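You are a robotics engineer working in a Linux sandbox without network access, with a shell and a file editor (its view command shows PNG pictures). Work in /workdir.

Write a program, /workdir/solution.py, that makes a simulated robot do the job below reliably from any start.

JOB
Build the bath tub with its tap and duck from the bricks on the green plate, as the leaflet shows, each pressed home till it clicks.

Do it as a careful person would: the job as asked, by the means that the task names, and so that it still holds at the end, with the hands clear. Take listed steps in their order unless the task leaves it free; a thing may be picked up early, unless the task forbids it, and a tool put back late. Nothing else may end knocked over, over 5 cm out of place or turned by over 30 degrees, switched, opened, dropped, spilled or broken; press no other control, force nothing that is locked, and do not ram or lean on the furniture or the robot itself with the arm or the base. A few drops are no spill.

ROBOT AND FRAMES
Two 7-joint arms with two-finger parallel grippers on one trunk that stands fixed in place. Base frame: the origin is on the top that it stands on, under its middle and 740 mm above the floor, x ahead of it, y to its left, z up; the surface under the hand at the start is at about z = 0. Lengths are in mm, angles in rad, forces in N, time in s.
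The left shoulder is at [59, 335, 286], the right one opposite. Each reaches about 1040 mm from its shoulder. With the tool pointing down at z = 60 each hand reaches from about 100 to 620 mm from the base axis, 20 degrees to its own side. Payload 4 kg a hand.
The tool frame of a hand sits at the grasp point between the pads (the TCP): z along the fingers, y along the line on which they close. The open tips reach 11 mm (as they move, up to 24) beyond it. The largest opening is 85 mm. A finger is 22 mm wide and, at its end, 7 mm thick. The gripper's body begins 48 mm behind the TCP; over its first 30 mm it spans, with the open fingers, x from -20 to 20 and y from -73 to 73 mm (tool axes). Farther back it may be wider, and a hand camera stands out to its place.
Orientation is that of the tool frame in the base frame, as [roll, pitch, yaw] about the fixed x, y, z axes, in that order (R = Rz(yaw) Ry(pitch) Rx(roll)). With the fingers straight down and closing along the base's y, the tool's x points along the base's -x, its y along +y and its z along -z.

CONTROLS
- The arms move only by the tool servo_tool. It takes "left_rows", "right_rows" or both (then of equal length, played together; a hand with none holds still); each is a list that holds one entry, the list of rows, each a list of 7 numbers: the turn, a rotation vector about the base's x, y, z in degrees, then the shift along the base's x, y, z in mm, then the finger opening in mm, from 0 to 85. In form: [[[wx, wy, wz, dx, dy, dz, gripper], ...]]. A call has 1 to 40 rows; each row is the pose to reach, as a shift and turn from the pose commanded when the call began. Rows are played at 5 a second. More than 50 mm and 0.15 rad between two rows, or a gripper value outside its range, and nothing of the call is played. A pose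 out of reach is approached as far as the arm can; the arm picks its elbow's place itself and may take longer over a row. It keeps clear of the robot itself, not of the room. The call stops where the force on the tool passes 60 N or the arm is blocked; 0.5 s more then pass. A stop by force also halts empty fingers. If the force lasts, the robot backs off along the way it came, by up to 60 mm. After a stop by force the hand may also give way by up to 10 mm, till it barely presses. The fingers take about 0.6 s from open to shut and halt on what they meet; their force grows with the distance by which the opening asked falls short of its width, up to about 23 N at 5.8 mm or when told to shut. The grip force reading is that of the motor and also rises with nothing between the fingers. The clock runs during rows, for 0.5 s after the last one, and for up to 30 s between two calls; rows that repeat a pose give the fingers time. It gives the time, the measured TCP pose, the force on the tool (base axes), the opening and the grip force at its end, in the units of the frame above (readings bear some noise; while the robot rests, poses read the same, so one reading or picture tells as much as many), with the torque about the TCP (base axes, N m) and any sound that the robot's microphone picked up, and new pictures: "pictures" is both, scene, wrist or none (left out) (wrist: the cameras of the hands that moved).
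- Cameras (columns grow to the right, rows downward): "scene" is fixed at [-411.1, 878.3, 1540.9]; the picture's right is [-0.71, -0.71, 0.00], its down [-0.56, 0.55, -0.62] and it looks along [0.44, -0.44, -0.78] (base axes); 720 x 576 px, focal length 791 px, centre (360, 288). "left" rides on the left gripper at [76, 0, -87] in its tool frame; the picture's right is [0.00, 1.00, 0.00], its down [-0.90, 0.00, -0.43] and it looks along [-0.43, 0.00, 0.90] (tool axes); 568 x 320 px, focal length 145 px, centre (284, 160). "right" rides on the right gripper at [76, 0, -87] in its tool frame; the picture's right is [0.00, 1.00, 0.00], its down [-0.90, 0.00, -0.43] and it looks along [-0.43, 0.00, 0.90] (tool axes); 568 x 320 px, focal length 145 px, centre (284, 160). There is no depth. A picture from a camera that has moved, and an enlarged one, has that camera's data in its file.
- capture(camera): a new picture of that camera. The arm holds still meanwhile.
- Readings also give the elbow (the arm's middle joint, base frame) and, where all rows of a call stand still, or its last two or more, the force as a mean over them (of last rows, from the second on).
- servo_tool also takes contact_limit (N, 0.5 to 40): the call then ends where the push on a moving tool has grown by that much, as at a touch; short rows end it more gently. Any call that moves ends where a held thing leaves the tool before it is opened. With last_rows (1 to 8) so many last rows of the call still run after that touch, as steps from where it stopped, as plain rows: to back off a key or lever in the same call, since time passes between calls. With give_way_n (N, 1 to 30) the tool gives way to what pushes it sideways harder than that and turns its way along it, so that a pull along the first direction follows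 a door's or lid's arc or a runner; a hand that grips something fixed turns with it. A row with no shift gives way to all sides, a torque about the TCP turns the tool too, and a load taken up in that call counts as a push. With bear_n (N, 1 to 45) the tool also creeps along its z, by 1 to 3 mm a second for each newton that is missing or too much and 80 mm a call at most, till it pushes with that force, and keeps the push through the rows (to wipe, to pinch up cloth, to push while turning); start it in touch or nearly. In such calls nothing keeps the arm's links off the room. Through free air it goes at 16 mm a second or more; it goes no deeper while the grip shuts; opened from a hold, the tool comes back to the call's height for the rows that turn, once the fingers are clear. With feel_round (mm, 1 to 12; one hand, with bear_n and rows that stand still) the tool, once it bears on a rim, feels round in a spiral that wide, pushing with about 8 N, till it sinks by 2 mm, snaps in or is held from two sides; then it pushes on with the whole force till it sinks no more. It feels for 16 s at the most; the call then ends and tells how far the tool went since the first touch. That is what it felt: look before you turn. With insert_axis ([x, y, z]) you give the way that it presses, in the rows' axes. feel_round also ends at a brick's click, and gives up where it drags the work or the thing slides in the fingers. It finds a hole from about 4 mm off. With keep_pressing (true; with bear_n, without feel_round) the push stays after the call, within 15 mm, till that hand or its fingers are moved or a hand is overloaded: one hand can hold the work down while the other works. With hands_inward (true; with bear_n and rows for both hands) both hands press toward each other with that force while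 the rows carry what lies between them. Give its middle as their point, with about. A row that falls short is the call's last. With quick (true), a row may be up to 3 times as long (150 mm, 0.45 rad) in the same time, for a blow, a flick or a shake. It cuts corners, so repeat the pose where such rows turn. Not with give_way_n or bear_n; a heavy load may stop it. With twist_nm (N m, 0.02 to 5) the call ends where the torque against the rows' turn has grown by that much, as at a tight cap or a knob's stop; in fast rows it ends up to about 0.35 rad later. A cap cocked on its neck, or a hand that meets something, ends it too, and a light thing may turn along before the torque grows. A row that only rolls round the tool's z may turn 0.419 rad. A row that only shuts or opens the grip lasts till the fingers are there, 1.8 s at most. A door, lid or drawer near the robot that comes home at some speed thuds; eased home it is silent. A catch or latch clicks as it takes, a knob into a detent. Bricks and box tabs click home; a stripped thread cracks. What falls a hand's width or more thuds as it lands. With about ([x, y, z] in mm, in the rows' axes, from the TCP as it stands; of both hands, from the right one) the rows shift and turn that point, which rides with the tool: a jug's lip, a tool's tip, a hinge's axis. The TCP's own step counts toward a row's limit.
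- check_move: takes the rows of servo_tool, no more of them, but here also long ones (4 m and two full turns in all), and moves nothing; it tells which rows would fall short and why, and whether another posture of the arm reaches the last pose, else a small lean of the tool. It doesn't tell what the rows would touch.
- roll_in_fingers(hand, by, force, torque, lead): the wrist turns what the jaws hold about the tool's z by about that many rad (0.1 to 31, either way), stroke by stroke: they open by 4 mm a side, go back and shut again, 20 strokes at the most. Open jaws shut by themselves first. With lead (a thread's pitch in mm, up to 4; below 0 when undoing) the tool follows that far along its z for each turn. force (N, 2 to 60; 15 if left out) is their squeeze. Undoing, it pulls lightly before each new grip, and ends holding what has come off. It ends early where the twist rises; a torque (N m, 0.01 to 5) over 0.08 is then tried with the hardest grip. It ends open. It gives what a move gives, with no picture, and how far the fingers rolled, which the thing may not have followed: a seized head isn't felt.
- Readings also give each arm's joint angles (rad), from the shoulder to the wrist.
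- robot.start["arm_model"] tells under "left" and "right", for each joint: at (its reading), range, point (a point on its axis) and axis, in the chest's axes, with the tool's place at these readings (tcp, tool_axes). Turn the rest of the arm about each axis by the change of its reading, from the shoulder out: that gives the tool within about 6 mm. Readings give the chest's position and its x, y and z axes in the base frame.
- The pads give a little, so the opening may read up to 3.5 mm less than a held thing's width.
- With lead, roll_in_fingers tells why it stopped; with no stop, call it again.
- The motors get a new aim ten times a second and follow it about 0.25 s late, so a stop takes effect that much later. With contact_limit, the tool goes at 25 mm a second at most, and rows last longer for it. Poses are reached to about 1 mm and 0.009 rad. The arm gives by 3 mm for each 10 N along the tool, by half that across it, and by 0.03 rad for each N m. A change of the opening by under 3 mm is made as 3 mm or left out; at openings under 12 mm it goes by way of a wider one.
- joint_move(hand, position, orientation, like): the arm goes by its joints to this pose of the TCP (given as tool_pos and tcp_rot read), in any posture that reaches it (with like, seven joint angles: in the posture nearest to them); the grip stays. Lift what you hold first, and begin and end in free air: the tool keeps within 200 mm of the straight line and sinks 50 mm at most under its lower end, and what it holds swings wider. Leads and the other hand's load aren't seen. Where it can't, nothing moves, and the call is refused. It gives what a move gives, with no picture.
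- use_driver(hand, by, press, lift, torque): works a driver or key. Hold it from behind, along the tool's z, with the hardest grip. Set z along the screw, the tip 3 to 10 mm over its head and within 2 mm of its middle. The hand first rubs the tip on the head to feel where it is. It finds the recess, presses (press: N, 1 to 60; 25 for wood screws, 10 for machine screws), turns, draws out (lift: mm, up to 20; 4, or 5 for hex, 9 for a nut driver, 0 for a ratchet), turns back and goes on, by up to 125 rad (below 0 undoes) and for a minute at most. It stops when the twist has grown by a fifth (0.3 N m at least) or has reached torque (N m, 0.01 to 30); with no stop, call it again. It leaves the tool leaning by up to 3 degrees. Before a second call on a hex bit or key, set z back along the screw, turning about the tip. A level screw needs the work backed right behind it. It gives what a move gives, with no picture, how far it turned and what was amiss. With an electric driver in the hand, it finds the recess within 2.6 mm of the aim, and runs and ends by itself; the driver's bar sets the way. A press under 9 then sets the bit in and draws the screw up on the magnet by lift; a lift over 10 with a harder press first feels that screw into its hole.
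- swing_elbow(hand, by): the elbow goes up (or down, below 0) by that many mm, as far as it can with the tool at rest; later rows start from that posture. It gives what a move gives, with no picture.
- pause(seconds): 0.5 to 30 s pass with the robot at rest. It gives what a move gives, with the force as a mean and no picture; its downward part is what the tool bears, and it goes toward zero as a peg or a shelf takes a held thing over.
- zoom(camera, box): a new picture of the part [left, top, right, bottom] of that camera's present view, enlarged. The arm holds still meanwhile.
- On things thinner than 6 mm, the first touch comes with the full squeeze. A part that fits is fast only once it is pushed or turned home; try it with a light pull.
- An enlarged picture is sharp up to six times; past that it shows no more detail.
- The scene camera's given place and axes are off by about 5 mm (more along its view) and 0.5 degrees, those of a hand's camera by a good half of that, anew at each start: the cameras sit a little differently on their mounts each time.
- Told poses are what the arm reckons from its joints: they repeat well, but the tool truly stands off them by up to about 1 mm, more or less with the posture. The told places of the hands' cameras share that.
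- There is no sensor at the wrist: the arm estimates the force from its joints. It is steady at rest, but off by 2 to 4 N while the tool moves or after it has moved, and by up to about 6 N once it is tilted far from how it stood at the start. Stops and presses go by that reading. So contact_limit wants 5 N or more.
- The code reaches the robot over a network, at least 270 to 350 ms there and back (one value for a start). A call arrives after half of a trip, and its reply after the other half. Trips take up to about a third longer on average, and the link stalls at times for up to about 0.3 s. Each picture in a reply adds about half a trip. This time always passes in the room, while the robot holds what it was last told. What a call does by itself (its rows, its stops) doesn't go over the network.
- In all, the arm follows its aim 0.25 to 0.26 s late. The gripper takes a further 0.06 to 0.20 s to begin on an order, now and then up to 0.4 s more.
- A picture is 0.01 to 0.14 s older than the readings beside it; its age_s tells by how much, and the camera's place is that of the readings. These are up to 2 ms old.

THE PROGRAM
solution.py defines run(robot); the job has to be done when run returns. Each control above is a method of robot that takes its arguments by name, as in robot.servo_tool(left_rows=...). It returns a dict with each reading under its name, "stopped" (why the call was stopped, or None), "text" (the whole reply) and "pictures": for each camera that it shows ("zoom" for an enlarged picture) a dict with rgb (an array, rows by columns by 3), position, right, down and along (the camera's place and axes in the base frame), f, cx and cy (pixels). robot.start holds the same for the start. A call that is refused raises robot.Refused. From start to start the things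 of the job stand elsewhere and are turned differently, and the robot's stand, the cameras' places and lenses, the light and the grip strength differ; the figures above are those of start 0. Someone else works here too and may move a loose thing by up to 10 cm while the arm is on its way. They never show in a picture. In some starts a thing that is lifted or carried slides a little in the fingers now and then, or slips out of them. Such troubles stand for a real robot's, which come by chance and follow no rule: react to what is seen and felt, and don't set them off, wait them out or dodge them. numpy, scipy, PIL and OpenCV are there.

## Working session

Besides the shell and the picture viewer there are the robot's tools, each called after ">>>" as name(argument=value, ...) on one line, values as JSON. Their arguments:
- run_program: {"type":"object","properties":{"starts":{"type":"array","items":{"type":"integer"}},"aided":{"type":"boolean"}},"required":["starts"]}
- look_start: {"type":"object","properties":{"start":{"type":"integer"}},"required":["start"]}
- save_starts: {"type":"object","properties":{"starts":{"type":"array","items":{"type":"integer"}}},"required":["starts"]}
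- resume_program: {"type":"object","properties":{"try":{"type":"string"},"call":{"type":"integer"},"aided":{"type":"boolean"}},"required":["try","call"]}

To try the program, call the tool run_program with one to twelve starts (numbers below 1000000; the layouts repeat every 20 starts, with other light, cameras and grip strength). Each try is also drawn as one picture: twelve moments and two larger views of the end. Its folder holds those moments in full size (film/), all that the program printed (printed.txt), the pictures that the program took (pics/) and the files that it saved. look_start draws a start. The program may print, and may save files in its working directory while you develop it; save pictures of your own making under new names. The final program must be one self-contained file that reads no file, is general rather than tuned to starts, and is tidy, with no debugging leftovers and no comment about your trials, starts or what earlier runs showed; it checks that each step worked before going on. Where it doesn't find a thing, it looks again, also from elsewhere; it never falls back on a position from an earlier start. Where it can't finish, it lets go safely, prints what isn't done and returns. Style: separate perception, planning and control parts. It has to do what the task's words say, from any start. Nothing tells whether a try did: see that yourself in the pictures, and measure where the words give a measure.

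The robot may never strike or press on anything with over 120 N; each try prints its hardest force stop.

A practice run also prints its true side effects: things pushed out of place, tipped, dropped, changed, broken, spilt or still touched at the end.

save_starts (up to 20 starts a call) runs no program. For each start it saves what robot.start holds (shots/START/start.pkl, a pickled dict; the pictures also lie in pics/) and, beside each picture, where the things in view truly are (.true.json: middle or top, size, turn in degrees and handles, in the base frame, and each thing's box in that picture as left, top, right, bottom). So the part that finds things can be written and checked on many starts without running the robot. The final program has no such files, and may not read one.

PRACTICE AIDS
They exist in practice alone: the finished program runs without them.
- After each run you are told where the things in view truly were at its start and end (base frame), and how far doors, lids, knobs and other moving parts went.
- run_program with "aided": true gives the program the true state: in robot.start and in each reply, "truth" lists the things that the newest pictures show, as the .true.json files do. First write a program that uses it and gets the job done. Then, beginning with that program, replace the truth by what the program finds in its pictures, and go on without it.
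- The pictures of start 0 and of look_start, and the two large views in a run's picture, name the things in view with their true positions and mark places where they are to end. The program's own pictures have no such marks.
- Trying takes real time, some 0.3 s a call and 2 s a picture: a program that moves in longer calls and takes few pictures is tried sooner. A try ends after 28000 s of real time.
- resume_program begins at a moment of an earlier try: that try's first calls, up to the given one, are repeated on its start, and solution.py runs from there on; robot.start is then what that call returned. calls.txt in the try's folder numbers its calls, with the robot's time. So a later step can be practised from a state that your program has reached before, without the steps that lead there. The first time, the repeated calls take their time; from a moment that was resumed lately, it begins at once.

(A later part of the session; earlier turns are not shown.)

>>> run_program(starts=[200,201,207,209,215,216,218,219,203,212])

```text
start 200: the program ran to its end; ended at 1844 s after 1027 calls; force stops 0; side effects: none; picture: runs/018_start200/film.png
truly, at the start (base frame, mm): green base plate middle [343.0, 77.0, 11.0], turned 111.0 degrees; pink round brick middle [352.0, 457.0, 12.0], turned -102.0 degrees; pink round brick middle [281.0, -112.0, 18.0], turned 137.0 degrees; white two-by-eight brick middle [415.0, -252.0, 18.0], turned 127.0 degrees; white two-by-four brick middle [319.0, 245.0, 18.0], turned 92.0 degrees; white two-by-two brick middle [429.0, 218.0, 18.0], turned 70.0 degrees; white two-by-four brick middle [318.0, -328.0, 18.0], turned -5.0 degrees; light blue two-by-four building plate middle [318.0, -186.0, 11.0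], turned 91.0 degrees; light blue two-by-four building plate middle [484.0, 364.0, 11.0], turned -73.0 degrees; grey round brick middle [186.0, 173.0, 12.0], turned 88.0 degrees; grey round brick middle [262.0, -246.0, 18.0], turned 30.0 degrees; grey two-by-three building plate middle [236.0, 314.0, 11.0], turned 92.0 degrees; yellow two-by-three brick middle [409.0, 322.0, 18.0], turned 128.0 degrees; orange two-by-three building plate middle [202.0, -199.0, 8.0], turned 112.0 degrees; yellow two-by-two brick middle [185.0, 239.0, 12.0], turned 12.0 degrees; purple t-shirt middle [626.0, -272.0, 31.0], its own corners (two of the hem, then the upper outer ends) [[594.0, -283.0, 9.0], [620.0, -290.0, 1.0], [684.0, -358.0, 1.0], [599.0, -172.0, 2.0]], the middle of its top edge [670.0, -255.0, 2.0], 21% lying open
truly, at the end (base frame, mm): green base plate middle [344.0, 77.0, 11.0], turned 111.0 degrees; pink round brick middle [362.0, 32.0, 24.0], turned -158.0 degrees; pink round brick middle [327.0, 121.0, 24.0], turned 111.0 degrees; white two-by-eight brick middle [354.0, -8.0, 33.0], turned -159.0 degrees; white two-by-four brick middle [319.0, 245.0, 18.0], turned 92.0 degrees; white two-by-two brick middle [429.0, 218.0, 18.0], turned 70.0 degrees; white two-by-four brick middle [318.0, -328.0, 18.0], turned -5.0 degrees; light blue two-by-four building plate middle [318.0, -186.0, 11.0], turned 91.0 degrees; light blue two-by-four building plate middle [484.0, 364.0, 11.0], turned -73.0 degrees; grey round brick middle [186.0, 173.0, 12.0], turned 88.0 degrees; grey round brick middle [262.0, -246.0, 18.0], turned 30.0 degrees; grey two-by-three building plate middle [236.0, 314.0, 11.0], turned 92.0 degrees; yellow two-by-three brick middle [409.0,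 322.0, 18.0], turned 128.0 degrees; orange two-by-three building plate middle [202.0, -199.0, 8.0], turned 112.0 degrees; yellow two-by-two brick middle [185.0, 239.0, 12.0], turned 12.0 degrees
Not done (it would not go home). Still to be built in: white 2x8 brick, white 2x4 brick, white 2x2 brick, white 2x4 brick, light blue 2x4 plate, light blue 2x4 plate, grey round brick, grey round brick, grey 2x3 plate, yellow 2x3 brick, orange 2x3 plate, yellow 2x2 brick.

start 201: the program ran to its end; ended at 1227 s after 755 calls; force stops 0; side effects: none; picture: runs/018_start201/film.png
truly, at the start (base frame, mm): green base plate middle [409.0, 97.0, 11.0], turned 169.0 degrees; pink round brick middle [293.0, 528.0, 12.0], turned 93.0 degrees; pink round brick middle [183.0, -185.0, 12.0], turned 1.0 degrees; white two-by-eight brick middle [439.0, -136.0, 18.0], turned 3.0 degrees; white two-by-four brick middle [338.0, 251.0, 18.0], turned 38.0 degrees; white two-by-two brick middle [309.0, 327.0, 18.0], turned -9.0 degrees; white two-by-four brick middle [328.0, -274.0, 16.0], turned -31.0 degrees; light blue two-by-four building plate middle [321.0, -42.0, 11.0], turned 88.0 degrees; light blue two-by-four building plate middle [475.0, 465.0, 11.0], turned -116.0 degrees; grey round brick middle [218.0, 348.0, 16.0], turned -176.0 degrees; grey round brick middle [229.0, -237.0, 18.0], turned 98.0 degrees; grey two-by-three building plate middle [172.0, 437.0, 5.0], turned -11.0 degrees; yellow two-by-three brick middle [372.0, 480.0, 15.0], turned -71.0 degrees; orange two-by-three building plate middle [239.0, -127.0, 11.0], turned -10.0 degrees; yellow two-by-two brick middle [258.0, 136.0, 18.0], turned -99.0 degrees; play board middle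 [360.0, 100.0, 3.0], turned -90.0 degrees
truly, at the end (base frame, mm): green base plate middle [411.0, 98.0, 11.0], turned 169.0 degrees; pink round brick middle [364.0, 107.0, 24.0], turned 79.0 degrees; pink round brick middle [458.0, 89.0, 24.0], turned -11.0 degrees; white two-by-eight brick middle [411.0, 98.0, 43.0], turned -11.0 degrees; white two-by-four brick middle [364.0, 107.0, 63.0], turned -11.0 degrees; white two-by-two brick middle [411.0, 98.0, 63.0], turned -11.0 degrees; white two-by-four brick middle [458.0, 90.0, 63.0], turned -11.0 degrees; light blue two-by-four building plate middle [395.0, 102.0, 75.0], turned 169.0 degrees; light blue two-by-four building plate middle [458.0, 90.0, 75.0], turned 169.0 degrees; grey round brick middle [348.0, 110.0, 101.0], turned 169.0 degrees; grey round brick middle [348.0, 110.0, 82.0], turned 79.0 degrees; grey two-by-three building plate middle [356.0, 109.0, 114.0], turned -11.0 degrees; yellow two-by-three brick middle [450.0, 91.0, 88.0], turned -11.0 degrees; orange two-by-three building plate middle [435.0, 94.0, 101.0], turned -11.0 degrees; yellow two-by-two brick middle [442.0, 93.0, 114.0], turned 169.0 degrees
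The bath tub is built.

start 207: the program ran to its end; ended at 929 s after 586 calls; force stops 0; side effects: none; picture: runs/018_start207/film.png
truly, at the start (base frame, mm): green base plate middle [396.0, 74.0, 11.0], turned 60.0 degrees; pink round brick middle [361.0, 337.0, 18.0], turned -95.0 degrees; pink round brick middle [195.0, -101.0, 12.0], turned -125.0 degrees; white two-by-eight brick middle [429.0, -207.0, 18.0], turned 61.0 degrees; white two-by-four brick middle [319.0, 245.0, 18.0], turned 92.0 degrees; white two-by-two brick middle [378.0, 218.0, 18.0], turned 156.0 degrees; white two-by-four brick middle [330.0, -348.0, 18.0], turned -180.0 degrees; light blue two-by-four building plate middle [184.0, -314.0, 5.0], turned -107.0 degrees; light blue two-by-four building plate middle [477.0, 338.0, 11.0], turned 9.0 degrees; grey round brick middle [215.0, 102.0, 15.0], turned -7.0 degrees; grey round brick middle [320.0, -280.0, 18.0], turned 23.0 degrees; grey two-by-three building plate middle [170.0, 330.0, 5.0], turned 51.0 degrees; yellow two-by-three brick middle [413.0, 434.0, 12.0], turned -116.0 degrees; orange two-by-three building plate middle [351.0, -418.0, 5.0], turned -78.0 degrees; yellow two-by-two brick middle [212.0, 161.0, 15.0], turned -81.0 degrees; brick tub leaflet middle [620.0, 310.0, 133.0], turned -90.0 degrees
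truly, at the end (base frame, mm): green base plate middle [396.0, 78.0, 11.0], turned 59.0 degrees; pink round brick middle [372.0, 36.0, 24.0], turned -121.0 degrees; white two-by-eight brick middle [396.0, 78.0, 43.0], turned 59.0 degrees; white two-by-four brick middle [372.0, 36.0, 63.0], turned 59.0 degrees; white two-by-two brick middle [396.0, 78.0, 63.0], turned 149.0 degrees; white two-by-four brick middle [421.0, 119.0, 63.0], turned -121.0 degrees; light blue two-by-four building plate middle [421.0, 119.0, 75.0], turned -121.0 degrees; light blue two-by-four building plate middle [388.0, 64.0, 76.0], turned -121.0 degrees; grey round brick middle [363.0, 23.0, 101.0], turned -31.0 degrees; grey round brick middle [364.0, 23.0, 82.0], turned 59.0 degrees; grey two-by-three building plate middle [367.0, 30.0, 114.0], turned 59.0 degrees; yellow two-by-three brick middle [417.0, 112.0, 88.0], turned 59.0 degrees; orange two-by-three building plate middle [408.0, 98.0, 101.0], turned 59.0 degrees; yellow two-by-two brick middle [412.0, 105.0, 114.0], turned -121.0 degrees
The bath tub is built.

start 209: the program ran to its end; ended at 855 s after 489 calls; force stops 0; side effects: none; picture: runs/018_start209/film.png
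truly, at the start (base frame, mm): green base plate middle [244.0, 30.0, 11.0], turned -27.0 degrees; pink round brick middle [379.0, 500.0, 12.0], turned -136.0 degrees; pink round brick middle [199.0, -131.0, 18.0], turned 24.0 degrees; white two-by-eight brick middle [403.0, -151.0, 18.0], turned 106.0 degrees; white two-by-four brick middle [367.0, 220.0, 18.0], turned -71.0 degrees; white two-by-two brick middle [305.0, 274.0, 18.0], turned -132.0 degrees; white two-by-four brick middle [293.0, -282.0, 18.0], turned 159.0 degrees; light blue two-by-four building plate middle [301.0, -109.0, 11.0], turned -146.0 degrees; light blue two-by-four building plate middle [430.0, 368.0, 11.0], turned -114.0 degrees; grey round brick middle [200.0, 273.0, 18.0], turned 5.0 degrees; grey round brick middle [157.0, -243.0, 12.0], turned 104.0 degrees; grey two-by-three building plate middle [160.0, 376.0, 9.0], turned 111.0 degrees; yellow two-by-three brick middle [274.0, 441.0, 12.0], turned 101.0 degrees; orange two-by-three building plate middle [165.0, -348.0, 5.0], turned -146.0 degrees; brick tub leaflet middle [576.0, 409.0, 133.0], turned -90.0 degrees; purple t-shirt middle [576.0, -222.0, 31.0], its own corners (two of the hem, then the upper outer ends) [[544.0, -233.0, 9.0], [570.0, -240.0, 1.0], [634.0, -308.0, 1.0], [549.0, -122.0, 2.0]], the middle of its top edge [620.0, -205.0, 2.0], 21% lying open
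truly, at the end (base frame, mm): green base plate middle [247.0, 32.0, 11.0], turned -28.0 degrees; pink round brick middle [289.0, 10.0, 24.0], turned 152.0 degrees; pink round brick middle [205.0, 55.0, 24.0], turned 61.0 degrees; white two-by-eight brick middle [247.0, 32.0, 43.0], turned -28.0 degrees; white two-by-four brick middle [289.0, 10.0, 63.0], turned 152.0 degrees; white two-by-two brick middle [247.0, 32.0, 63.0], turned 151.0 degrees; white two-by-four brick middle [205.0, 55.0, 63.0], turned 152.0 degrees; light blue two-by-four building plate middle [261.0, 25.0, 75.0], turned 152.0 degrees; light blue two-by-four building plate middle [205.0, 55.0, 75.0], turned 152.0 degrees; grey round brick middle [303.0, 2.0, 101.0], turned 62.0 degrees; grey round brick middle [303.0, 2.0, 82.0], turned 152.0 degrees; grey two-by-three building plate middle [296.0, 6.0, 114.0], turned 152.0 degrees; yellow two-by-three brick middle [212.0, 51.0, 88.0], turned -29.0 degrees; orange two-by-three building plate middle [226.0, 44.0, 101.0], turned 151.0 degrees; yellow two-by-two brick middle [219.0, 47.0, 114.0], turned -28.0 degrees; brick tub leaflet middle [576.0, 409.0, 133.0], turned -90.0 degrees
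The bath tub is built.

start 215: the program ran to its end; ended at 737 s after 474 calls; force stops 0; side effects: none; picture: runs/018_start215/film.png
truly, at the start (base frame, mm): green base plate middle [399.0, 15.0, 11.0], turned -42.0 degrees; pink round brick middle [266.0, 410.0, 12.0], turned 81.0 degrees; pink round brick middle [240.0, -147.0, 18.0], turned -126.0 degrees; white two-by-eight brick middle [367.0, -276.0, 18.0], turned 163.0 degrees; white two-by-four brick middle [326.0, 203.0, 18.0], turned -11.0 degrees; white two-by-two brick middle [418.0, 208.0, 18.0], turned -159.0 degrees; white two-by-four brick middle [203.0, -260.0, 15.0], turned -133.0 degrees; light blue two-by-four building plate middle [318.0, -186.0, 11.0], turned 91.0 degrees; light blue two-by-four building plate middle [450.0, 309.0, 11.0], turned 91.0 degrees; grey round brick middle [204.0, 176.0, 12.0], turned -36.0 degrees; grey round brick middle [282.0, -370.0, 15.0], turned 23.0 degrees; grey two-by-three building plate middle [180.0, 365.0, 5.0], turned -45.0 degrees; yellow two-by-three brick middle [329.0, 420.0, 12.0], turned 30.0 degrees; orange two-by-three building plate middle [200.0, -415.0, 5.0], turned -142.0 degrees; yellow two-by-two brick middle [219.0, 72.0, 17.0], turned 98.0 degrees; brick tub leaflet middle [620.0, 310.0, 133.0], turned -90.0 degrees
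truly, at the end (base frame, mm): green base plate middle [398.0, 13.0, 11.0], turned -43.0 degrees; pink round brick middle [433.0, -19.0, 24.0], turned 47.0 degrees; pink round brick middle [363.0, 46.0, 24.0], turned -133.0 degrees; white two-by-eight brick middle [398.0, 13.0, 43.0], turned 137.0 degrees; white two-by-four brick middle [363.0, 46.0, 63.0], turned -43.0 degrees; white two-by-two brick middle [398.0, 13.0, 63.0], turned -133.0 degrees; white two-by-four brick middle [433.0, -19.0, 63.0], turned 137.0 degrees; light blue two-by-four building plate middle [387.0, 24.0, 75.0], turned 137.0 degrees; light blue two-by-four building plate middle [433.0, -19.0, 75.0], turned 137.0 degrees; grey round brick middle [352.0, 57.0, 82.0], turned 47.0 degrees; grey round brick middle [352.0, 57.0, 101.0], turned 47.0 degrees; grey two-by-three building plate middle [357.0, 52.0, 114.0], turned 137.0 degrees; yellow two-by-three brick middle [427.0, -14.0, 88.0], turned -43.0 degrees; orange two-by-three building plate middle [416.0, -3.0, 101.0], turned 137.0 degrees; yellow two-by-two brick middle [422.0, -8.0, 114.0], turned 137.0 degrees
The bath tub is built.

start 216: the program ran to its end; ended at 807 s after 515 calls; force stops 0; side effects: none; picture: runs/018_start216/film.png
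truly, at the start (base frame, mm): green base plate middle [349.0, 15.0, 11.0], turned -157.0 degrees; pink round brick middle [318.0, 421.0, 12.0], turned -175.0 degrees; pink round brick middle [233.0, -114.0, 18.0], turned -29.0 degrees; white two-by-eight brick middle [361.0, -211.0, 18.0], turned -46.0 degrees; white two-by-four brick middle [286.0, 146.0, 18.0], turned -157.0 degrees; white two-by-two brick middle [366.0, 171.0, 18.0], turned 76.0 degrees; light blue two-by-four building plate middle [156.0, -100.0, 9.0], turned 9.0 degrees; light blue two-by-four building plate middle [406.0, 330.0, 11.0], turned -137.0 degrees; grey round brick middle [147.0, 155.0, 12.0], turned 149.0 degrees; grey round brick middle [263.0, -247.0, 18.0], turned 92.0 degrees; grey two-by-three building plate middle [160.0, 355.0, 9.0], turned 123.0 degrees; yellow two-by-three brick middle [243.0, 413.0, 12.0], turned 22.0 degrees; orange two-by-three building plate middle [161.0, -421.0, 5.0], turned 73.0 degrees; yellow two-by-two brick middle [160.0, 74.0, 15.0], turned 58.0 degrees; brick tub leaflet middle [582.0, 312.0, 133.0], turned -91.0 degrees; play board middle [310.0, 0.0, 3.0], turned -90.0 degrees
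truly, at the end (base frame, mm): green base plate middle [352.0, 17.0, 11.0], turned -156.0 degrees; pink round brick middle [396.0, 36.0, 24.0], turned 114.0 degrees; pink round brick middle [308.0, -3.0, 24.0], turned -66.0 degrees; white two-by-eight brick middle [352.0, 17.0, 43.0], turned 24.0 degrees; white two-by-four brick middle [308.0, -3.0, 63.0], turned -156.0 degrees; white two-by-two brick middle [352.0, 17.0, 63.0], turned 114.0 degrees; white two-by-four brick middle [396.0, 36.0, 63.0], turned 24.0 degrees; light blue two-by-four building plate middle [396.0, 36.0, 75.0], turned 24.0 degrees; light blue two-by-four building plate middle [337.0, 10.0, 75.0], turned -156.0 degrees; grey round brick middle [294.0, -9.0, 101.0], turned 114.0 degrees; grey round brick middle [294.0, -9.0, 82.0], turned 114.0 degrees; grey two-by-three building plate middle [301.0, -6.0, 114.0], turned -156.0 degrees; yellow two-by-three brick middle [389.0, 33.0, 88.0], turned 24.0 degrees; orange two-by-three building plate middle [374.0, 27.0, 101.0], turned -156.0 degrees; yellow two-by-two brick middle [381.0, 30.0, 114.0], turned 24.0 degrees
The bath tub is built.

start 218: the program ran to its end; ended at 768 s after 455 calls; force stops 0; side effects: none; picture: runs/018_start218/film.png
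truly, at the start (base frame, mm): green base plate middle [272.0, 69.0, 11.0], turned -8.0 degrees; pink round brick middle [332.0, 425.0, 12.0], turned -23.0 degrees; pink round brick middle [214.0, -153.0, 15.0], turned -135.0 degrees; white two-by-eight brick middle [414.0, -233.0, 18.0], turned -45.0 degrees; white two-by-four brick middle [319.0, 245.0, 18.0], turned 92.0 degrees; white two-by-two brick middle [435.0, 214.0, 18.0], turned 34.0 degrees; white two-by-four brick middle [275.0, -404.0, 12.0], turned 129.0 degrees; light blue two-by-four building plate middle [182.0, -335.0, 5.0], turned 133.0 degrees; light blue two-by-four building plate middle [450.0, 309.0, 11.0], turned 91.0 degrees; grey round brick middle [254.0, 161.0, 18.0], turned 100.0 degrees; grey round brick middle [203.0, -228.0, 12.0], turned -11.0 degrees; grey two-by-three building plate middle [256.0, 297.0, 11.0], turned -1.0 degrees; yellow two-by-three brick middle [427.0, 430.0, 12.0], turned 83.0 degrees; orange two-by-three building plate middle [275.0, -276.0, 11.0], turned -124.0 degrees; yellow two-by-two brick middle [195.0, 228.0, 12.0], turned 111.0 degrees; brick tub leaflet middle [621.0, 322.0, 133.0], turned -89.0 degrees
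truly, at the end (base frame, mm): green base plate middle [272.0, 70.0, 11.0], turned -8.0 degrees; pink round brick middle [320.0, 63.0, 24.0], turned -8.0 degrees; pink round brick middle [225.0, 76.0, 24.0], turned 172.0 degrees; white two-by-eight brick middle [272.0, 70.0, 43.0], turned -8.0 degrees; white two-by-four brick middle [320.0, 63.0, 63.0], turned -8.0 degrees; white two-by-two brick middle [272.0, 70.0, 63.0], turned -8.0 degrees; white two-by-four brick middle [225.0, 76.0, 63.0], turned 172.0 degrees; light blue two-by-four building plate middle [225.0, 76.0, 75.0], turned 172.0 degrees; light blue two-by-four building plate middle [288.0, 68.0, 75.0], turned -8.0 degrees; grey round brick middle [336.0, 61.0, 101.0], turned 172.0 degrees; grey round brick middle [336.0, 61.0, 82.0], turned -8.0 degrees; grey two-by-three building plate middle [328.0, 63.0, 114.0], turned -8.0 degrees; yellow two-by-three brick middle [233.0, 75.0, 88.0], turned -8.0 degrees; orange two-by-three building plate middle [249.0, 73.0, 101.0], turned -8.0 degrees; yellow two-by-two brick middle [241.0, 74.0, 114.0], turned 172.0 degrees
The bath tub is built.

start 219: the program ran to its end; ended at 817 s after 520 calls; force stops 0; side effects: none; picture: runs/018_start219/film.png
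truly, at the start (base frame, mm): green base plate middle [414.0, 10.0, 11.0], turned -53.0 degrees; pink round brick middle [393.0, 433.0, 12.0], turned 106.0 degrees; pink round brick middle [219.0, -139.0, 16.0], turned 103.0 degrees; white two-by-eight brick middle [434.0, -239.0, 18.0], turned -50.0 degrees; white two-by-four brick middle [359.0, 171.0, 18.0], turned 67.0 degrees; white two-by-two brick middle [308.0, 254.0, 18.0], turned 68.0 degrees; white two-by-four brick middle [299.0, -298.0, 18.0], turned 90.0 degrees; light blue two-by-four building plate middle [318.0, -186.0, 11.0], turned 91.0 degrees; light blue two-by-four building plate middle [467.0, 314.0, 11.0], turned 26.0 degrees; grey round brick middle [183.0, 184.0, 12.0], turned -52.0 degrees; grey round brick middle [294.0, -418.0, 12.0], turned 99.0 degrees; grey two-by-three building plate middle [218.0, 348.0, 10.0], turned 56.0 degrees; yellow two-by-three brick middle [336.0, 324.0, 18.0], turned -142.0 degrees; orange two-by-three building plate middle [218.0, -242.0, 10.0], turned 147.0 degrees; yellow two-by-two brick middle [185.0, 110.0, 12.0], turned -118.0 degrees; play board middle [360.0, 0.0, 3.0], turned -90.0 degrees
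truly, at the end (base frame, mm): green base plate middle [420.0, 8.0, 11.0], turned -52.0 degrees; pink round brick middle [390.0, 46.0, 24.0], turned 38.0 degrees; pink round brick middle [449.0, -30.0, 24.0], turned 128.0 degrees; white two-by-eight brick middle [420.0, 8.0, 43.0], turned -52.0 degrees; white two-by-four brick middle [390.0, 47.0, 63.0], turned 128.0 degrees; white two-by-two brick middle [420.0, 9.0, 63.0], turned 38.0 degrees; white two-by-four brick middle [449.0, -29.0, 63.0], turned 128.0 degrees; light blue two-by-four building plate middle [410.0, 21.0, 75.0], turned 128.0 degrees; light blue two-by-four building plate middle [449.0, -29.0, 75.0], turned -52.0 degrees; grey round brick middle [381.0, 59.0, 82.0], turned 38.0 degrees; grey round brick middle [381.0, 59.0, 101.0], turned 128.0 degrees; grey two-by-three building plate middle [386.0, 53.0, 114.0], turned 128.0 degrees; yellow two-by-three brick middle [444.0, -23.0, 88.0], turned 128.0 degrees; orange two-by-three building plate middle [435.0, -10.0, 101.0], turned 128.0 degrees; yellow two-by-two brick middle [440.0, -17.0, 114.0], turned -143.0 degrees
The bath tub is built.

start 203: the program ran to its end; ended at 762 s after 464 calls; force stops 0; side effects: none; picture: runs/018_start203/film.png
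truly, at the start (base frame, mm): green base plate middle [323.0, 24.0, 11.0], turned -91.0 degrees; pink round brick middle [352.0, 414.0, 12.0], turned -123.0 degrees; pink round brick middle [272.0, -157.0, 18.0], turned 97.0 degrees; white two-by-eight brick middle [428.0, -248.0, 18.0], turned -129.0 degrees; white two-by-four brick middle [317.0, 234.0, 18.0], turned 92.0 degrees; white two-by-two brick middle [344.0, 151.0, 18.0], turned -84.0 degrees; white two-by-four brick middle [336.0, -357.0, 18.0], turned 75.0 degrees; light blue two-by-four building plate middle [184.0, -170.0, 5.0], turned 96.0 degrees; light blue two-by-four building plate middle [450.0, 309.0, 11.0], turned 91.0 degrees; grey round brick middle [236.0, 94.0, 18.0], turned 138.0 degrees; grey round brick middle [328.0, -257.0, 18.0], turned -168.0 degrees; grey two-by-three building plate middle [203.0, 270.0, 9.0], turned -46.0 degrees; yellow two-by-three brick middle [303.0, 335.0, 18.0], turned 62.0 degrees; orange two-by-three building plate middle [214.0, -250.0, 9.0], turned -80.0 degrees; yellow two-by-two brick middle [185.0, 174.0, 12.0], turned -152.0 degrees; brick tub leaflet middle [620.0, 301.0, 133.0], turned -93.0 degrees
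truly, at the end (base frame, mm): green base plate middle [325.0, 25.0, 11.0], turned -90.0 degrees; pink round brick middle [325.0, 73.0, 24.0], turned -90.0 degrees; pink round brick middle [325.0, -23.0, 24.0], turned 0.0 degrees; white two-by-eight brick middle [325.0, 25.0, 43.0], turned -90.0 degrees; white two-by-four brick middle [326.0, 73.0, 63.0], turned 90.0 degrees; white two-by-two brick middle [325.0, 25.0, 63.0], turned -90.0 degrees; white two-by-four brick middle [325.0, -23.0, 63.0], turned 90.0 degrees; light blue two-by-four building plate middle [325.0, -23.0, 75.0], turned 90.0 degrees; light blue two-by-four building plate middle [326.0, 41.0, 75.0], turned -90.0 degrees; grey round brick middle [326.0, 89.0, 101.0], turned 180.0 degrees; grey round brick middle [326.0, 89.0, 82.0], turned 180.0 degrees; grey two-by-three building plate middle [326.0, 81.0, 114.0], turned 90.0 degrees; yellow two-by-three brick middle [325.0, -15.0, 88.0], turned 90.0 degrees; orange two-by-three building plate middle [326.0, 1.0, 101.0], turned -90.0 degrees; yellow two-by-two brick middle [326.0, -7.0, 114.0], turned -90.0 degrees
The bath tub is built.

start 212: the program ran to its end; ended at 1055 s after 614 calls; force stops 0; side effects: none; picture: runs/018_start212/film.png
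truly, at the start (base frame, mm): green base plate middle [354.0, 41.0, 11.0], turned 160.0 degrees; pink round brick middle [311.0, 498.0, 12.0], turned -144.0 degrees; pink round brick middle [332.0, -76.0, 18.0], turned 28.0 degrees; white two-by-eight brick middle [409.0, -169.0, 18.0], turned -101.0 degrees; white two-by-four brick middle [319.0, 295.0, 18.0], turned 92.0 degrees; white two-by-two brick middle [428.0, 223.0, 18.0], turned 130.0 degrees; white two-by-four brick middle [360.0, -341.0, 12.0], turned 0.0 degrees; light blue two-by-four building plate middle [177.0, -138.0, 5.0], turned -83.0 degrees; light blue two-by-four building plate middle [473.0, 420.0, 10.0], turned 12.0 degrees; grey round brick middle [218.0, 294.0, 16.0], turned -9.0 degrees; grey round brick middle [214.0, -356.0, 12.0], turned 44.0 degrees; grey two-by-three building plate middle [192.0, 483.0, 5.0], turned 20.0 degrees; yellow two-by-three brick middle [271.0, 380.0, 18.0], turned -24.0 degrees; orange two-by-three building plate middle [330.0, -239.0, 11.0], turned -178.0 degrees; yellow two-by-two brick middle [234.0, 203.0, 18.0], turned 101.0 degrees; play board middle [360.0, 50.0, 3.0], turned -90.0 degrees
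truly, at the end (base frame, mm): green base plate middle [356.0, 42.0, 11.0], turned 160.0 degrees; pink round brick middle [311.0, 59.0, 24.0], turned 160.0 degrees; pink round brick middle [402.0, 26.0, 24.0], turned 70.0 degrees; white two-by-eight brick middle [356.0, 42.0, 43.0], turned -20.0 degrees; white two-by-four brick middle [311.0, 59.0, 63.0], turned 160.0 degrees; white two-by-two brick middle [356.0, 42.0, 63.0], turned 70.0 degrees; white two-by-four brick middle [402.0, 26.0, 63.0], turned -20.0 degrees; light blue two-by-four building plate middle [372.0, 37.0, 75.0], turned -20.0 degrees; light blue two-by-four building plate middle [311.0, 58.0, 75.0], turned -20.0 degrees; grey round brick middle [417.0, 20.0, 101.0], turned -20.0 degrees; grey round brick middle [417.0, 20.0, 82.0], turned 70.0 degrees; grey two-by-three building plate middle [409.0, 23.0, 114.0], turned -20.0 degrees; yellow two-by-three brick middle [319.0, 56.0, 88.0], turned -20.0 degrees; orange two-by-three building plate middle [334.0, 50.0, 101.0], turned 160.0 degrees; yellow two-by-two brick middle [326.0, 53.0, 114.0], turned 160.0 degrees
The bath tub is built.
```

```bash
cd /workdir; python dev/sum.py 018 | cut -c1-900; rm -rf dev/src_v2; cp -r dev/src dev/src_v2
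```

```text
018_start200  m0.29 m0.65 V 0:LLsssP!12 1:LLssP!12 2:RR <117: the base plate is not where it was>D V(white 2x8 brick) V(white 2x8 brick) V(white 2x8 brick) V(white 2x8 brick) 2:? <188: no white 2x8 brick is to be had> V(white 2x8 brick) V(white 2x8 brick) V(white 2x8 brick) V(white 2x8 brick) V(white 2x8 brick) V(white 2x8 brick) V(white 2x8 brick) V(white 2x8 brick) 2:? <316: no white 2x8 brick is to be had> V(white 2x8 brick) V(white 2x8 brick) V(white 2x8 brick) V(white 2x8 brick) 2:? <380: no white 2x8 brick is to be had> V(white 2x8 brick) V(white 2x8 brick) V(white 2x8 brick) V(white 2x8 brick) V(white 2x8 brick) V(white 2x8 brick) V(white 2x8 brick) V(white 2x8 brick) 2:? <508: no white 2x8 brick is to be had> V(white 2x8 brick) V(white 2x8 brick) V(white 2x8 brick) V(white 2x8 brick) 2:L <576: the pink round brick is not where it was> V(white 2x8 brick) V(white 2x8 brick) V(white
018_start201  m0.40 m0.41 V(grey 2x3 plate) V 0:LLssP!13 1:LLsssP!9 2:LLssPssssP!23sFFFF 3:LLssPssssPsF!26 4:RRssP!15 5:RRssP!22 6:LL <320: the light blue 2x4 plate slipped out of the fingers> V(light blue 2x4 plate, grey 2x3 plate) V(light blue 2x4 plate) V 6:RRssP!20 7:LLD 7:LLssP!19 8:LLsssP!12 9:RRRR <475: the right arm did not get to its goal> V(grey 2x3 plate) V 9:RRD 9:RRssP!11 10:LLD 10:LLsssPsssssPssssPssssP!22 11:LL <647: the yellow 2x3 brick slipped out of the fingers> V 11:LLssssP!14 12:LLssP!12 13:RRssPsF!19 END real 2071 cpu 101 t1227
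018_start203  m0.33 m0.44 V 0:LLsssP!13 1:LLsssP!12 2:RRssP!17 3:RRssP!19 4:RRsssP!20 5:RRssP!18 6:LLssP!22 7:LLssPsF!35 8:LLssP!20 9:LLsssP!18 10:RRsssP!18 11:RRsssP!16 12:LLssPsF!14 13:RRssPsssssP!18 END real 1320 cpu 36 t762
018_start207  m0.18 m0.32 V 0:LLssP!10 1:LLssP!11 2:RRssP!19 3:RRsssPsF!23 4:RRssPssssPssssPssssP!17 5:RRssP!16 6:LLD 6:LLsssP!22 7:LLD 7:LLssP!20 8:LL <350: the grey round brick slipped out of the fingers> V 8:RRssssP!22 9:RRssP!22 10:RRD 10:RRssP!12 11:LLssP!17 12:RRsssP!13 13:RRsssPsssssPsF!18F!36!!41!-0 END real 1533 cpu 51 t929
018_start209  m0.56 m0.51 V 0:LLssP!14 1:LLssP!15 <103: the base plate is not where it was> V 2:RRsssP!24 3:RRsssP!16 4:RRssP!9 5:LLssP!19 6:LLssP!21 7:LLD 7:LLssP!22 8:LLsssP!11 9:RRssP!16 10:LLD 10:LLsssP!22 11:LLD 11:LLssP!20 12:LLD 12:LLssP!13 13:RRssP!18 END real 1370 cpu 39 t854
018_start212  m0.32 m0.37 V(grey 2x3 plate) V 0:RR <80: the fingers did not get hold of the pink round brick> V(grey 2x3 plate) V 0:LLsssssP!11 1:LLssP!13 2:LLssPsF!25 3:RRsssP!15 4:LLssP!12 5:LLssP!18 6:LLssPsF!24 7:LLD 7:LLssPsF!28 8:LLssP!10 9:RRRRRRR <413: the fingers did not get down to the grey round brick> V(grey 2x3 plate) V 9:RRssP!15 10:LLD 10:LLsssP!10 11:LLD 11:LLsssP!15 12:LLssPsF!11 13:RRssP!12 END real 1641 cpu 76 t1054
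018_start215  m0.27 m0.15 V 0:LLssP!11 1:LLD 1:LLsssP!17 2:LLsssP!23 3:LLssP!17 4:LLssPssssP!13 5:LLssP!14 6:LLssP!22 7:LLssP!23 8:RRssP!10 9:RRD 9:RRssP!15 10:RRssssP!17 11:LLssP!17 12:RRD 12:RRsssP!15 13:RRssP!23 END real 1230 cpu 35 t737
018_start216  m0.36 m0.50 V 0:LLsssP!12 1:LLssP!11 2:LLssP!20 3:LLssP!18 4:LLssP!11 5:LLssP!19 6:LLssP!19 7:LLssP!22 8:LLssP!17 9:RRssP!16 10:RRD <310: the right arm did not get to its goal>D <311: the right arm did not get to its goal>D <312: the right arm did not get to its goal>D V V 10:RRssPssssP!16 11:LLD 11:LLssP!14 12:RRD 12:RRsssP!20 13:RRssPssssP!23 END real 1398 cpu 51 t807
018_start218  m0.42 m0.23 V 0:LLssP!16 1:LLssP!13 2:RRssP!19 3:RRssP!18 4:RRsssP!10 5:RRD 5:RRssP!15 6:LLssPsssssP!19 7:LLssPsF!28 8:LLsssP!15 9:LLsssP!14 10:RRssP!17 11:LLssP!16 12:LLsssP!9 13:RRssP!14 END real 1221 cpu 33 t768
018_start219  m0.34 m0.31 V 0:LLssP!11 1:LLssP!13 2:LLssP!16 3:LLssP!13 4:LLssPssssPssssPssssP!14 5:LLssP!25 6:LLssP!22 7:LLD 7:LLssPsssssP!19 8:RRsssP!12 9:RRssPsF!23 10:RRD 10:RRssP!13 11:LLssP!14 12:LLsssP!18 13:RRsssP!26 END real 1430 cpu 37 t816
```

View /workdir/runs/018_start200/film.png

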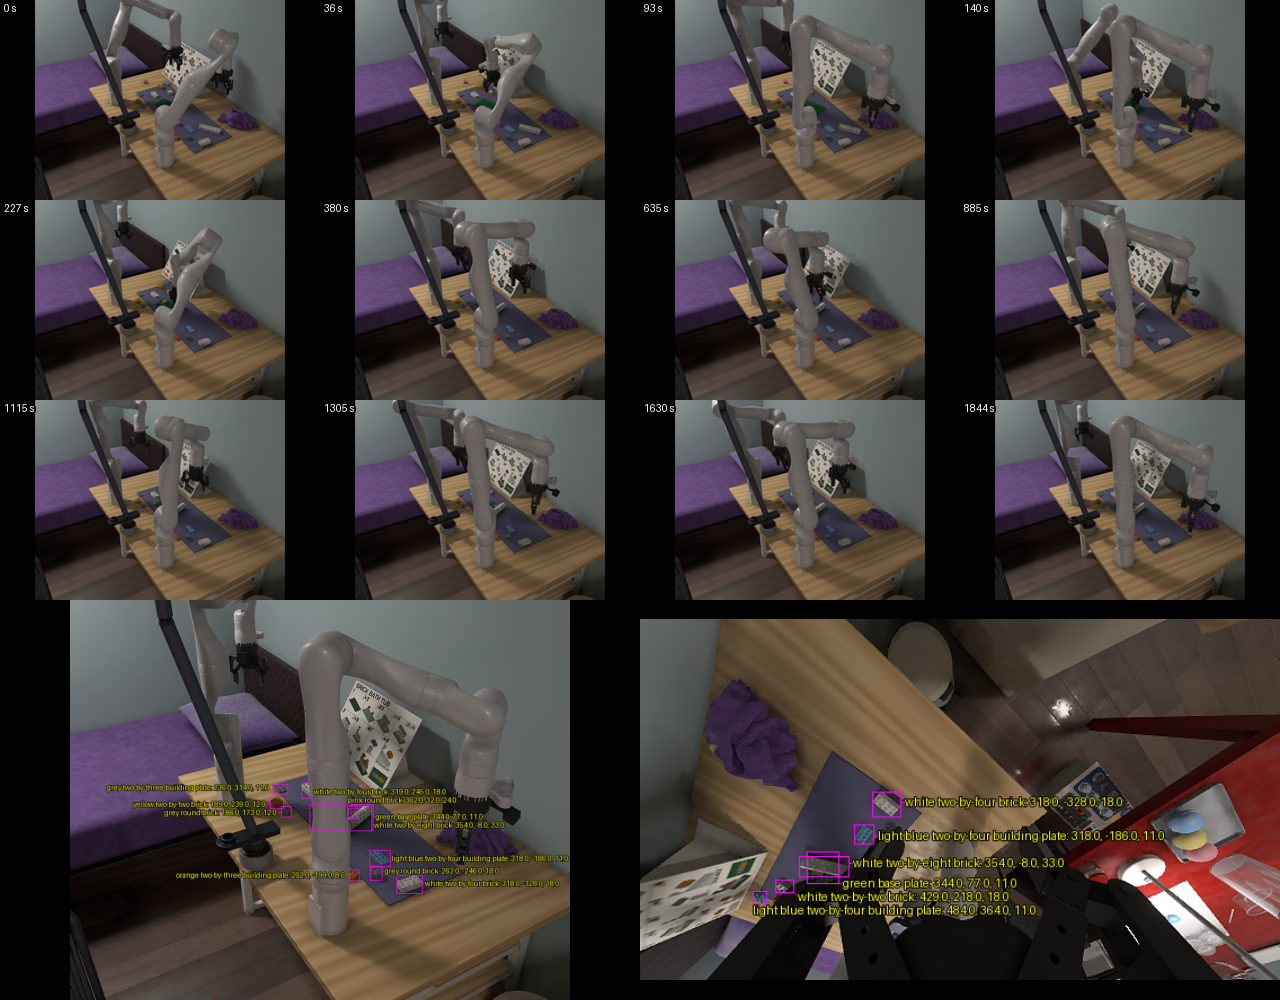

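```bash
cd /workdir; awk -F'[][ ]' '$2>=104 && $2<=128' runs/018_start200/log.txt | grep -v '     - ' | cut -c1-260
```

```text
[105 187s p54]   work [345.2, 75.3, 6.5] yaw111.5 t0.0 moved [0.48, -0.09, 0.05] r[-0.08, 0.08, -0.07] 0.78/0.76 n792
[105 187s p54]   piece [0.0, -0.2, -0.07] r[0.0, -0.03, 0.1] 0.84/0.78 n166
[105 187s p54] built 2
[105 187s p54] ===== 2 white 2x8 brick
[105 187s p54] approach
[105 187s p54] plan right white 2x8 brick at [414.6, -250.9, 6.0] yaw126.7 t0.0 s0.71 direct=True open46 tool [414.6, -250.9, 37.2] yaw-53.3 t0.0
[106 194s p54]   . l 23r [-76.4, 440.6, 235.5] -> [250.6, 559.8, 329.4] yaw48.4 t0.3 F[-0.3 -0.6  2.3] o46.1 g0.1   [-0.2, -0.0, 0.6, 1.8, 0.0, 1.4, 0.0]
[107 199s p54]   . r 20r [164.3, 309.1, -243.2] -> [414.7, -250.5, 87.3] yaw-53.4 t0.1 F[ 1.8 -0.6  1.2] o46.4 g0.0   [-0.2, 0.6, -0.6, 2.1, 0.5, 0.7, -1.7]
[109 199s p56] plan right white 2x8 brick at [415.0, -251.6, 6.1] yaw126.8 t0.0 s0.89 direct=True open46 tool [415.0, -251.6, 37.3] yaw-53.2 t0.0
[109 199s p56] pick
[110 203s p56]   . r 3r [0.3, -1.1, -26.0] -> [415.0, -251.3, 61.2] yaw-53.4 t0.2 F[ 0.7 -0.9  1.2] o46.4 g0.1   
[111 205s p56]   . r 6r [-0.0, -0.3, -23.9] -> [415.2, -252.4, 37.1] yaw-53.4 t0.1 F[ 0.5 -0.5  2.1] o46.4 g0.1   
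[112 207s p56]   . r 2r [0.0, 0.0, 0.0] -> [414.9, -252.0, 37.4] yaw-52.9 t0.2 F[ 0.3 -1.8  2.3] o31.7 g37.7   
[113 209s p56]   . r 4r [0.1, 0.4, 23.9] -> [415.1, -251.4, 61.1] yaw-53.4 t0.2 F[ 0.4 -0.6 -0.6] o31.7 g37.6   
[113 209s p56] place
[114 214s p56]   . r 24r [-55.5, 304.7, 20.6] -> [359.2, 53.8, 81.5] yaw100.6 t0.5 F[-0.3 -0.9 -0.1] o31.7 g37.6   [0.3, 1.0, -1.2, 1.7, 1.0, 1.2, 0.0]
[115 216s p56]   . r 4r [-14.0, 21.5, 6.2] -> [345.9, 75.1, 88.3] yaw111.2 t0.1 F[ 1.1 -0.5  1.4] o31.7 g37.3   
[117 216s p58]   piece [-0.48, 0.14, -0.24] r[0.03, 0.08, -0.14] 0.80/0.91 n450
[117 216s p58]   work [319.7, 136.6, 5.7] yaw111.7 t0.2 moved [66.41, 1.31, -0.75] r[0.05, 0.17, 0.22] 0.89/0.86 n438
[117 216s p58] SETBACK in sight : the base plate is not where it was
[117 216s p58] take_stock
[117 216s p58] set_down
[117 216s p58] set down at [350.0, 0.0, 6.0] yaw21.1 t0.0
[118 222s p58]   . r 17r [4.5, -75.1, -0.8] -> [350.3, -0.4, 87.5] yaw21.4 t0.1 F[0.3 0.4 0.8] o31.7 g37.5   [0.3, 0.8, -0.9, 1.8, 0.8, 0.9, -1.2]
[120 222s p60]   piece [-0.12, -0.01, -0.41] r[-0.01, 0.04, 0.19] 0.80/0.89 n450
[121 226s p60]   . r 4r [0.2, 0.5, -39.6] -> [350.1, 0.0, 67.1] yaw20.9 t0.3 F[ 0.  -0.4  3.1] o31.7 g36.7 stopped in row 3 (right hand): the force on the tool changed by as much as was asked; the commanded pose now lies on the row's line, as far along as the 
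[122 227s p60]   . r 2r [0.0, 0.0, 0.0] -> [350.1, 0.0, 67.1] yaw20.9 t0.3 F[0.2 0.  2. ] o42.4 g0.1   
[123 229s p60]   . r 5r [0.0, 0.0, 50.0] -> [350.8, -0.3, 117.3] yaw20.9 t0.3 F[1.2 0.8 0.4] o42.4 g0.1   
[124 233s p60]   . r 17r [-61.8, -269.7, 226.7] -> [288.6, -270.4, 344.1] yaw0.2 t0.1 F[0.4 0.6 1.1] o85.0 g0.1   [-1.5, 0.4, -2.1, 1.9, 0.3, 1.5, -0.7]
[125 240s p60]   . joint_move right [288.6, -270.5, 344.6] yaw0.2 t0.2 [0.2, -0.2, -0.1, 1.9, -0.0, 1.4, -0.2] 
[126 244s p60]   . l 14r [38.4, -289.8, 14.6] -> [288.3, 269.8, 343.8] yaw0.1 t0.3 F[ 0.2 -0.2  0.7] o85.0 g0.0   [0.2, -0.2, -0.0, 1.9, 0.0, 1.4, -0.3]
```

```bash
cd /workdir; awk -F'[][ ]' '$2>=94 && $2<=104' runs/018_start209/log.txt | grep -v '     - ' | cut -c1-200; echo; awk -F'[][ ]' '$2>=304 && $2<=316' runs/018_start216/log.txt | grep -v '     - ' | cut -c1-260
```

```text
[94 180s p48]   . l 2r [0.3, -0.3, -1.1] -> [202.0, 51.1, 48.8] yaw-27.2 t0.5 F[-0.4 -1.5  1.7] o31.7 g36.6   
[94 180s p48] press 24.0
[95 182s p48]   . l 6r [0.0, 0.0, -6.0] -> [202.1, 50.5, 46.3] yaw-27.2 t0.5 F[-1.6  0.4 12.4] o31.7 g37.1   
[96 184s p48]   . l 4r [0.0, 0.0, -3.3] -> [202.0, 50.7, 43.7] yaw-27.2 t0.5 F[-1.5  1.  15.2] o31.7 g36.8  click 
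[97 186s p48]   . l 4r [0.0, 0.0, 4.2] -> [202.1, 50.7, 43.8] yaw-27.2 t0.5 F[-0.6 -0.9  2.3] o31.7 g37.2   
[99 186s p50]   piece [-0.49, 0.12, 0.07] r[0.0, -0.02, 0.05] 0.76/0.52 n150
[99 186s p50]   work [260.0, 21.5, 5.8] yaw152.9 t0.1 moved [-16.53, 0.21, 0.0] r[-0.07, 0.11, -0.03] 0.78/0.77 n518
[100 189s p50]   . l 2r [0.0, 0.0, 0.0] -> [202.0, 50.6, 43.7] yaw-26.7 t0.5 F[-0.6 -1.   2.4] o46.0 g0.1   
[101 191s p50]   . l 5r [0.0, 0.0, 50.0] -> [201.9, 50.4, 94.0] yaw-26.7 t0.6 F[ 0.  -0.5  1. ] o46.0 g0.0   
[101 191s p50] secure; clicks 1
[103 191s p52]   work [246.0, 29.3, 5.5] yaw153.3 t0.1 moved [16.04, -0.51, -0.27] r[0.04, -0.18, 0.38] 0.78/0.81 n771
[103 191s p52] SETBACK in secure : the base plate is not where it was
[103 191s p52] take_stock
[104 196s p52]   . l 16r [87.1, 219.6, 250.0] -> [289.5, 270.3, 343.8] yaw-0.2 t0.3 F[-0.7 -1.4 -0.1] o85.0 g0.0   [0.3, -0.2, 0.1, 1.9, 0.0, 1.4, -0.3]

[305 481s p136]   piece [1.83, 0.52, -0.57] r[0.1, -0.03, -0.35] 0.66/0.80 n276
[305 481s p136] plan right grey 2x3 plate at [160.1, 355.9, 3.1] yaw122.6 t9.2 s0.76 direct=False open46 tool [164.5, 342.4, 29.9] yaw-50.5 t39.1
[305 481s p136] pick
[306 484s p136]   . r 3r [-1.4, 1.3, -26.8] -> [160.6, 342.0, 53.3] yaw-50.6 t38.8 F[1.2 1.8 1.4] o46.1 g0.2   
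[307 486s p136]   . r 6r [3.9, 0.4, -23.4] -> [164.7, 342.6, 30.0] yaw-50.6 t39.3 F[0.7 0.6 1.1] o46.1 g0.1   
[308 488s p136]   . r 2r [0.0, 0.0, 0.0] -> [164.5, 342.5, 29.8] yaw-50.6 t39.2 F[0.7 0.6 1. ] o31.6 g38.0   
[309 490s p136]   . r 5r [-3.8, -0.3, 23.8] -> [161.0, 342.3, 53.8] yaw-50.3 t39.4 F[0.5 1.  0.2] o31.6 g37.9   
[309 490s p136] set_down
[309 490s p136] set down at [330.0, 220.0, 6.0] yaw2.6 t0.0
[310 493s p136]   . r 40r [1.0, -350.3, 110.2] -> [160.9, 342.5, 254.3] yaw-50.2 t39.1 F[1.8 0.9 1. ] o31.6 g37.4   [1.0, 0.7, -0.4, 1.4, -0.3, 0.6, -2.0]
[310 493s p136] SETBACK in set_down : the right arm did not get to its goal
[310 493s p136] take_stock
[310 493s p136] set_down
[310 493s p136] set down at [350.0, 240.0, 6.0] yaw2.5 t0.0
[311 494s p136]   . r 33r [12.4, -338.2, -113.3] -> [161.0, 342.3, 253.7] yaw-50.3 t39.1 F[1.2 0.6 0.6] o31.6 g38.6   [1.0, 0.7, -0.4, 1.4, -0.3, 0.6, -2.0]
[311 494s p136] SETBACK in set_down : the right arm did not get to its goal
[311 494s p136] take_stock
[311 494s p136] set_down
[311 494s p136] set down at [330.0, 200.0, 6.0] yaw2.4 t0.0
[312 495s p136]   . r 33r [-10.1, -362.1, -128.2] -> [161.0, 342.4, 253.7] yaw-50.3 t39.1 F[1.2 0.6 0.7] o31.6 g37.8   [1.0, 0.7, -0.4, 1.4, -0.3, 0.6, -2.0]
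[312 495s p136] SETBACK in set_down : the right arm did not get to its goal
[312 495s p136] take_stock
[312 495s p136] set_down
[312 495s p136] set down at [310.0, 180.0, 6.0] yaw-177.6 t0.0
[313 499s p136]   . r 16r [164.8, -161.7, -171.9] -> [325.5, 180.7, 81.4] yaw2.4 t43.2 F[ 1.6 -0.3  0.5] o31.6 g38.3   [0.7, 1.4, -0.6, 0.6, 0.0, 1.8, -1.0]
[315 499s p138]   piece None 0.00/0.00 n0
[316 503s p138]   . r 4r [0.3, -0.0, -39.6] -> [326.0, 180.6, 42.5] yaw2.1 t42.9 F[ 1.8  0.2 -0.2] o31.6 g37.9   
```

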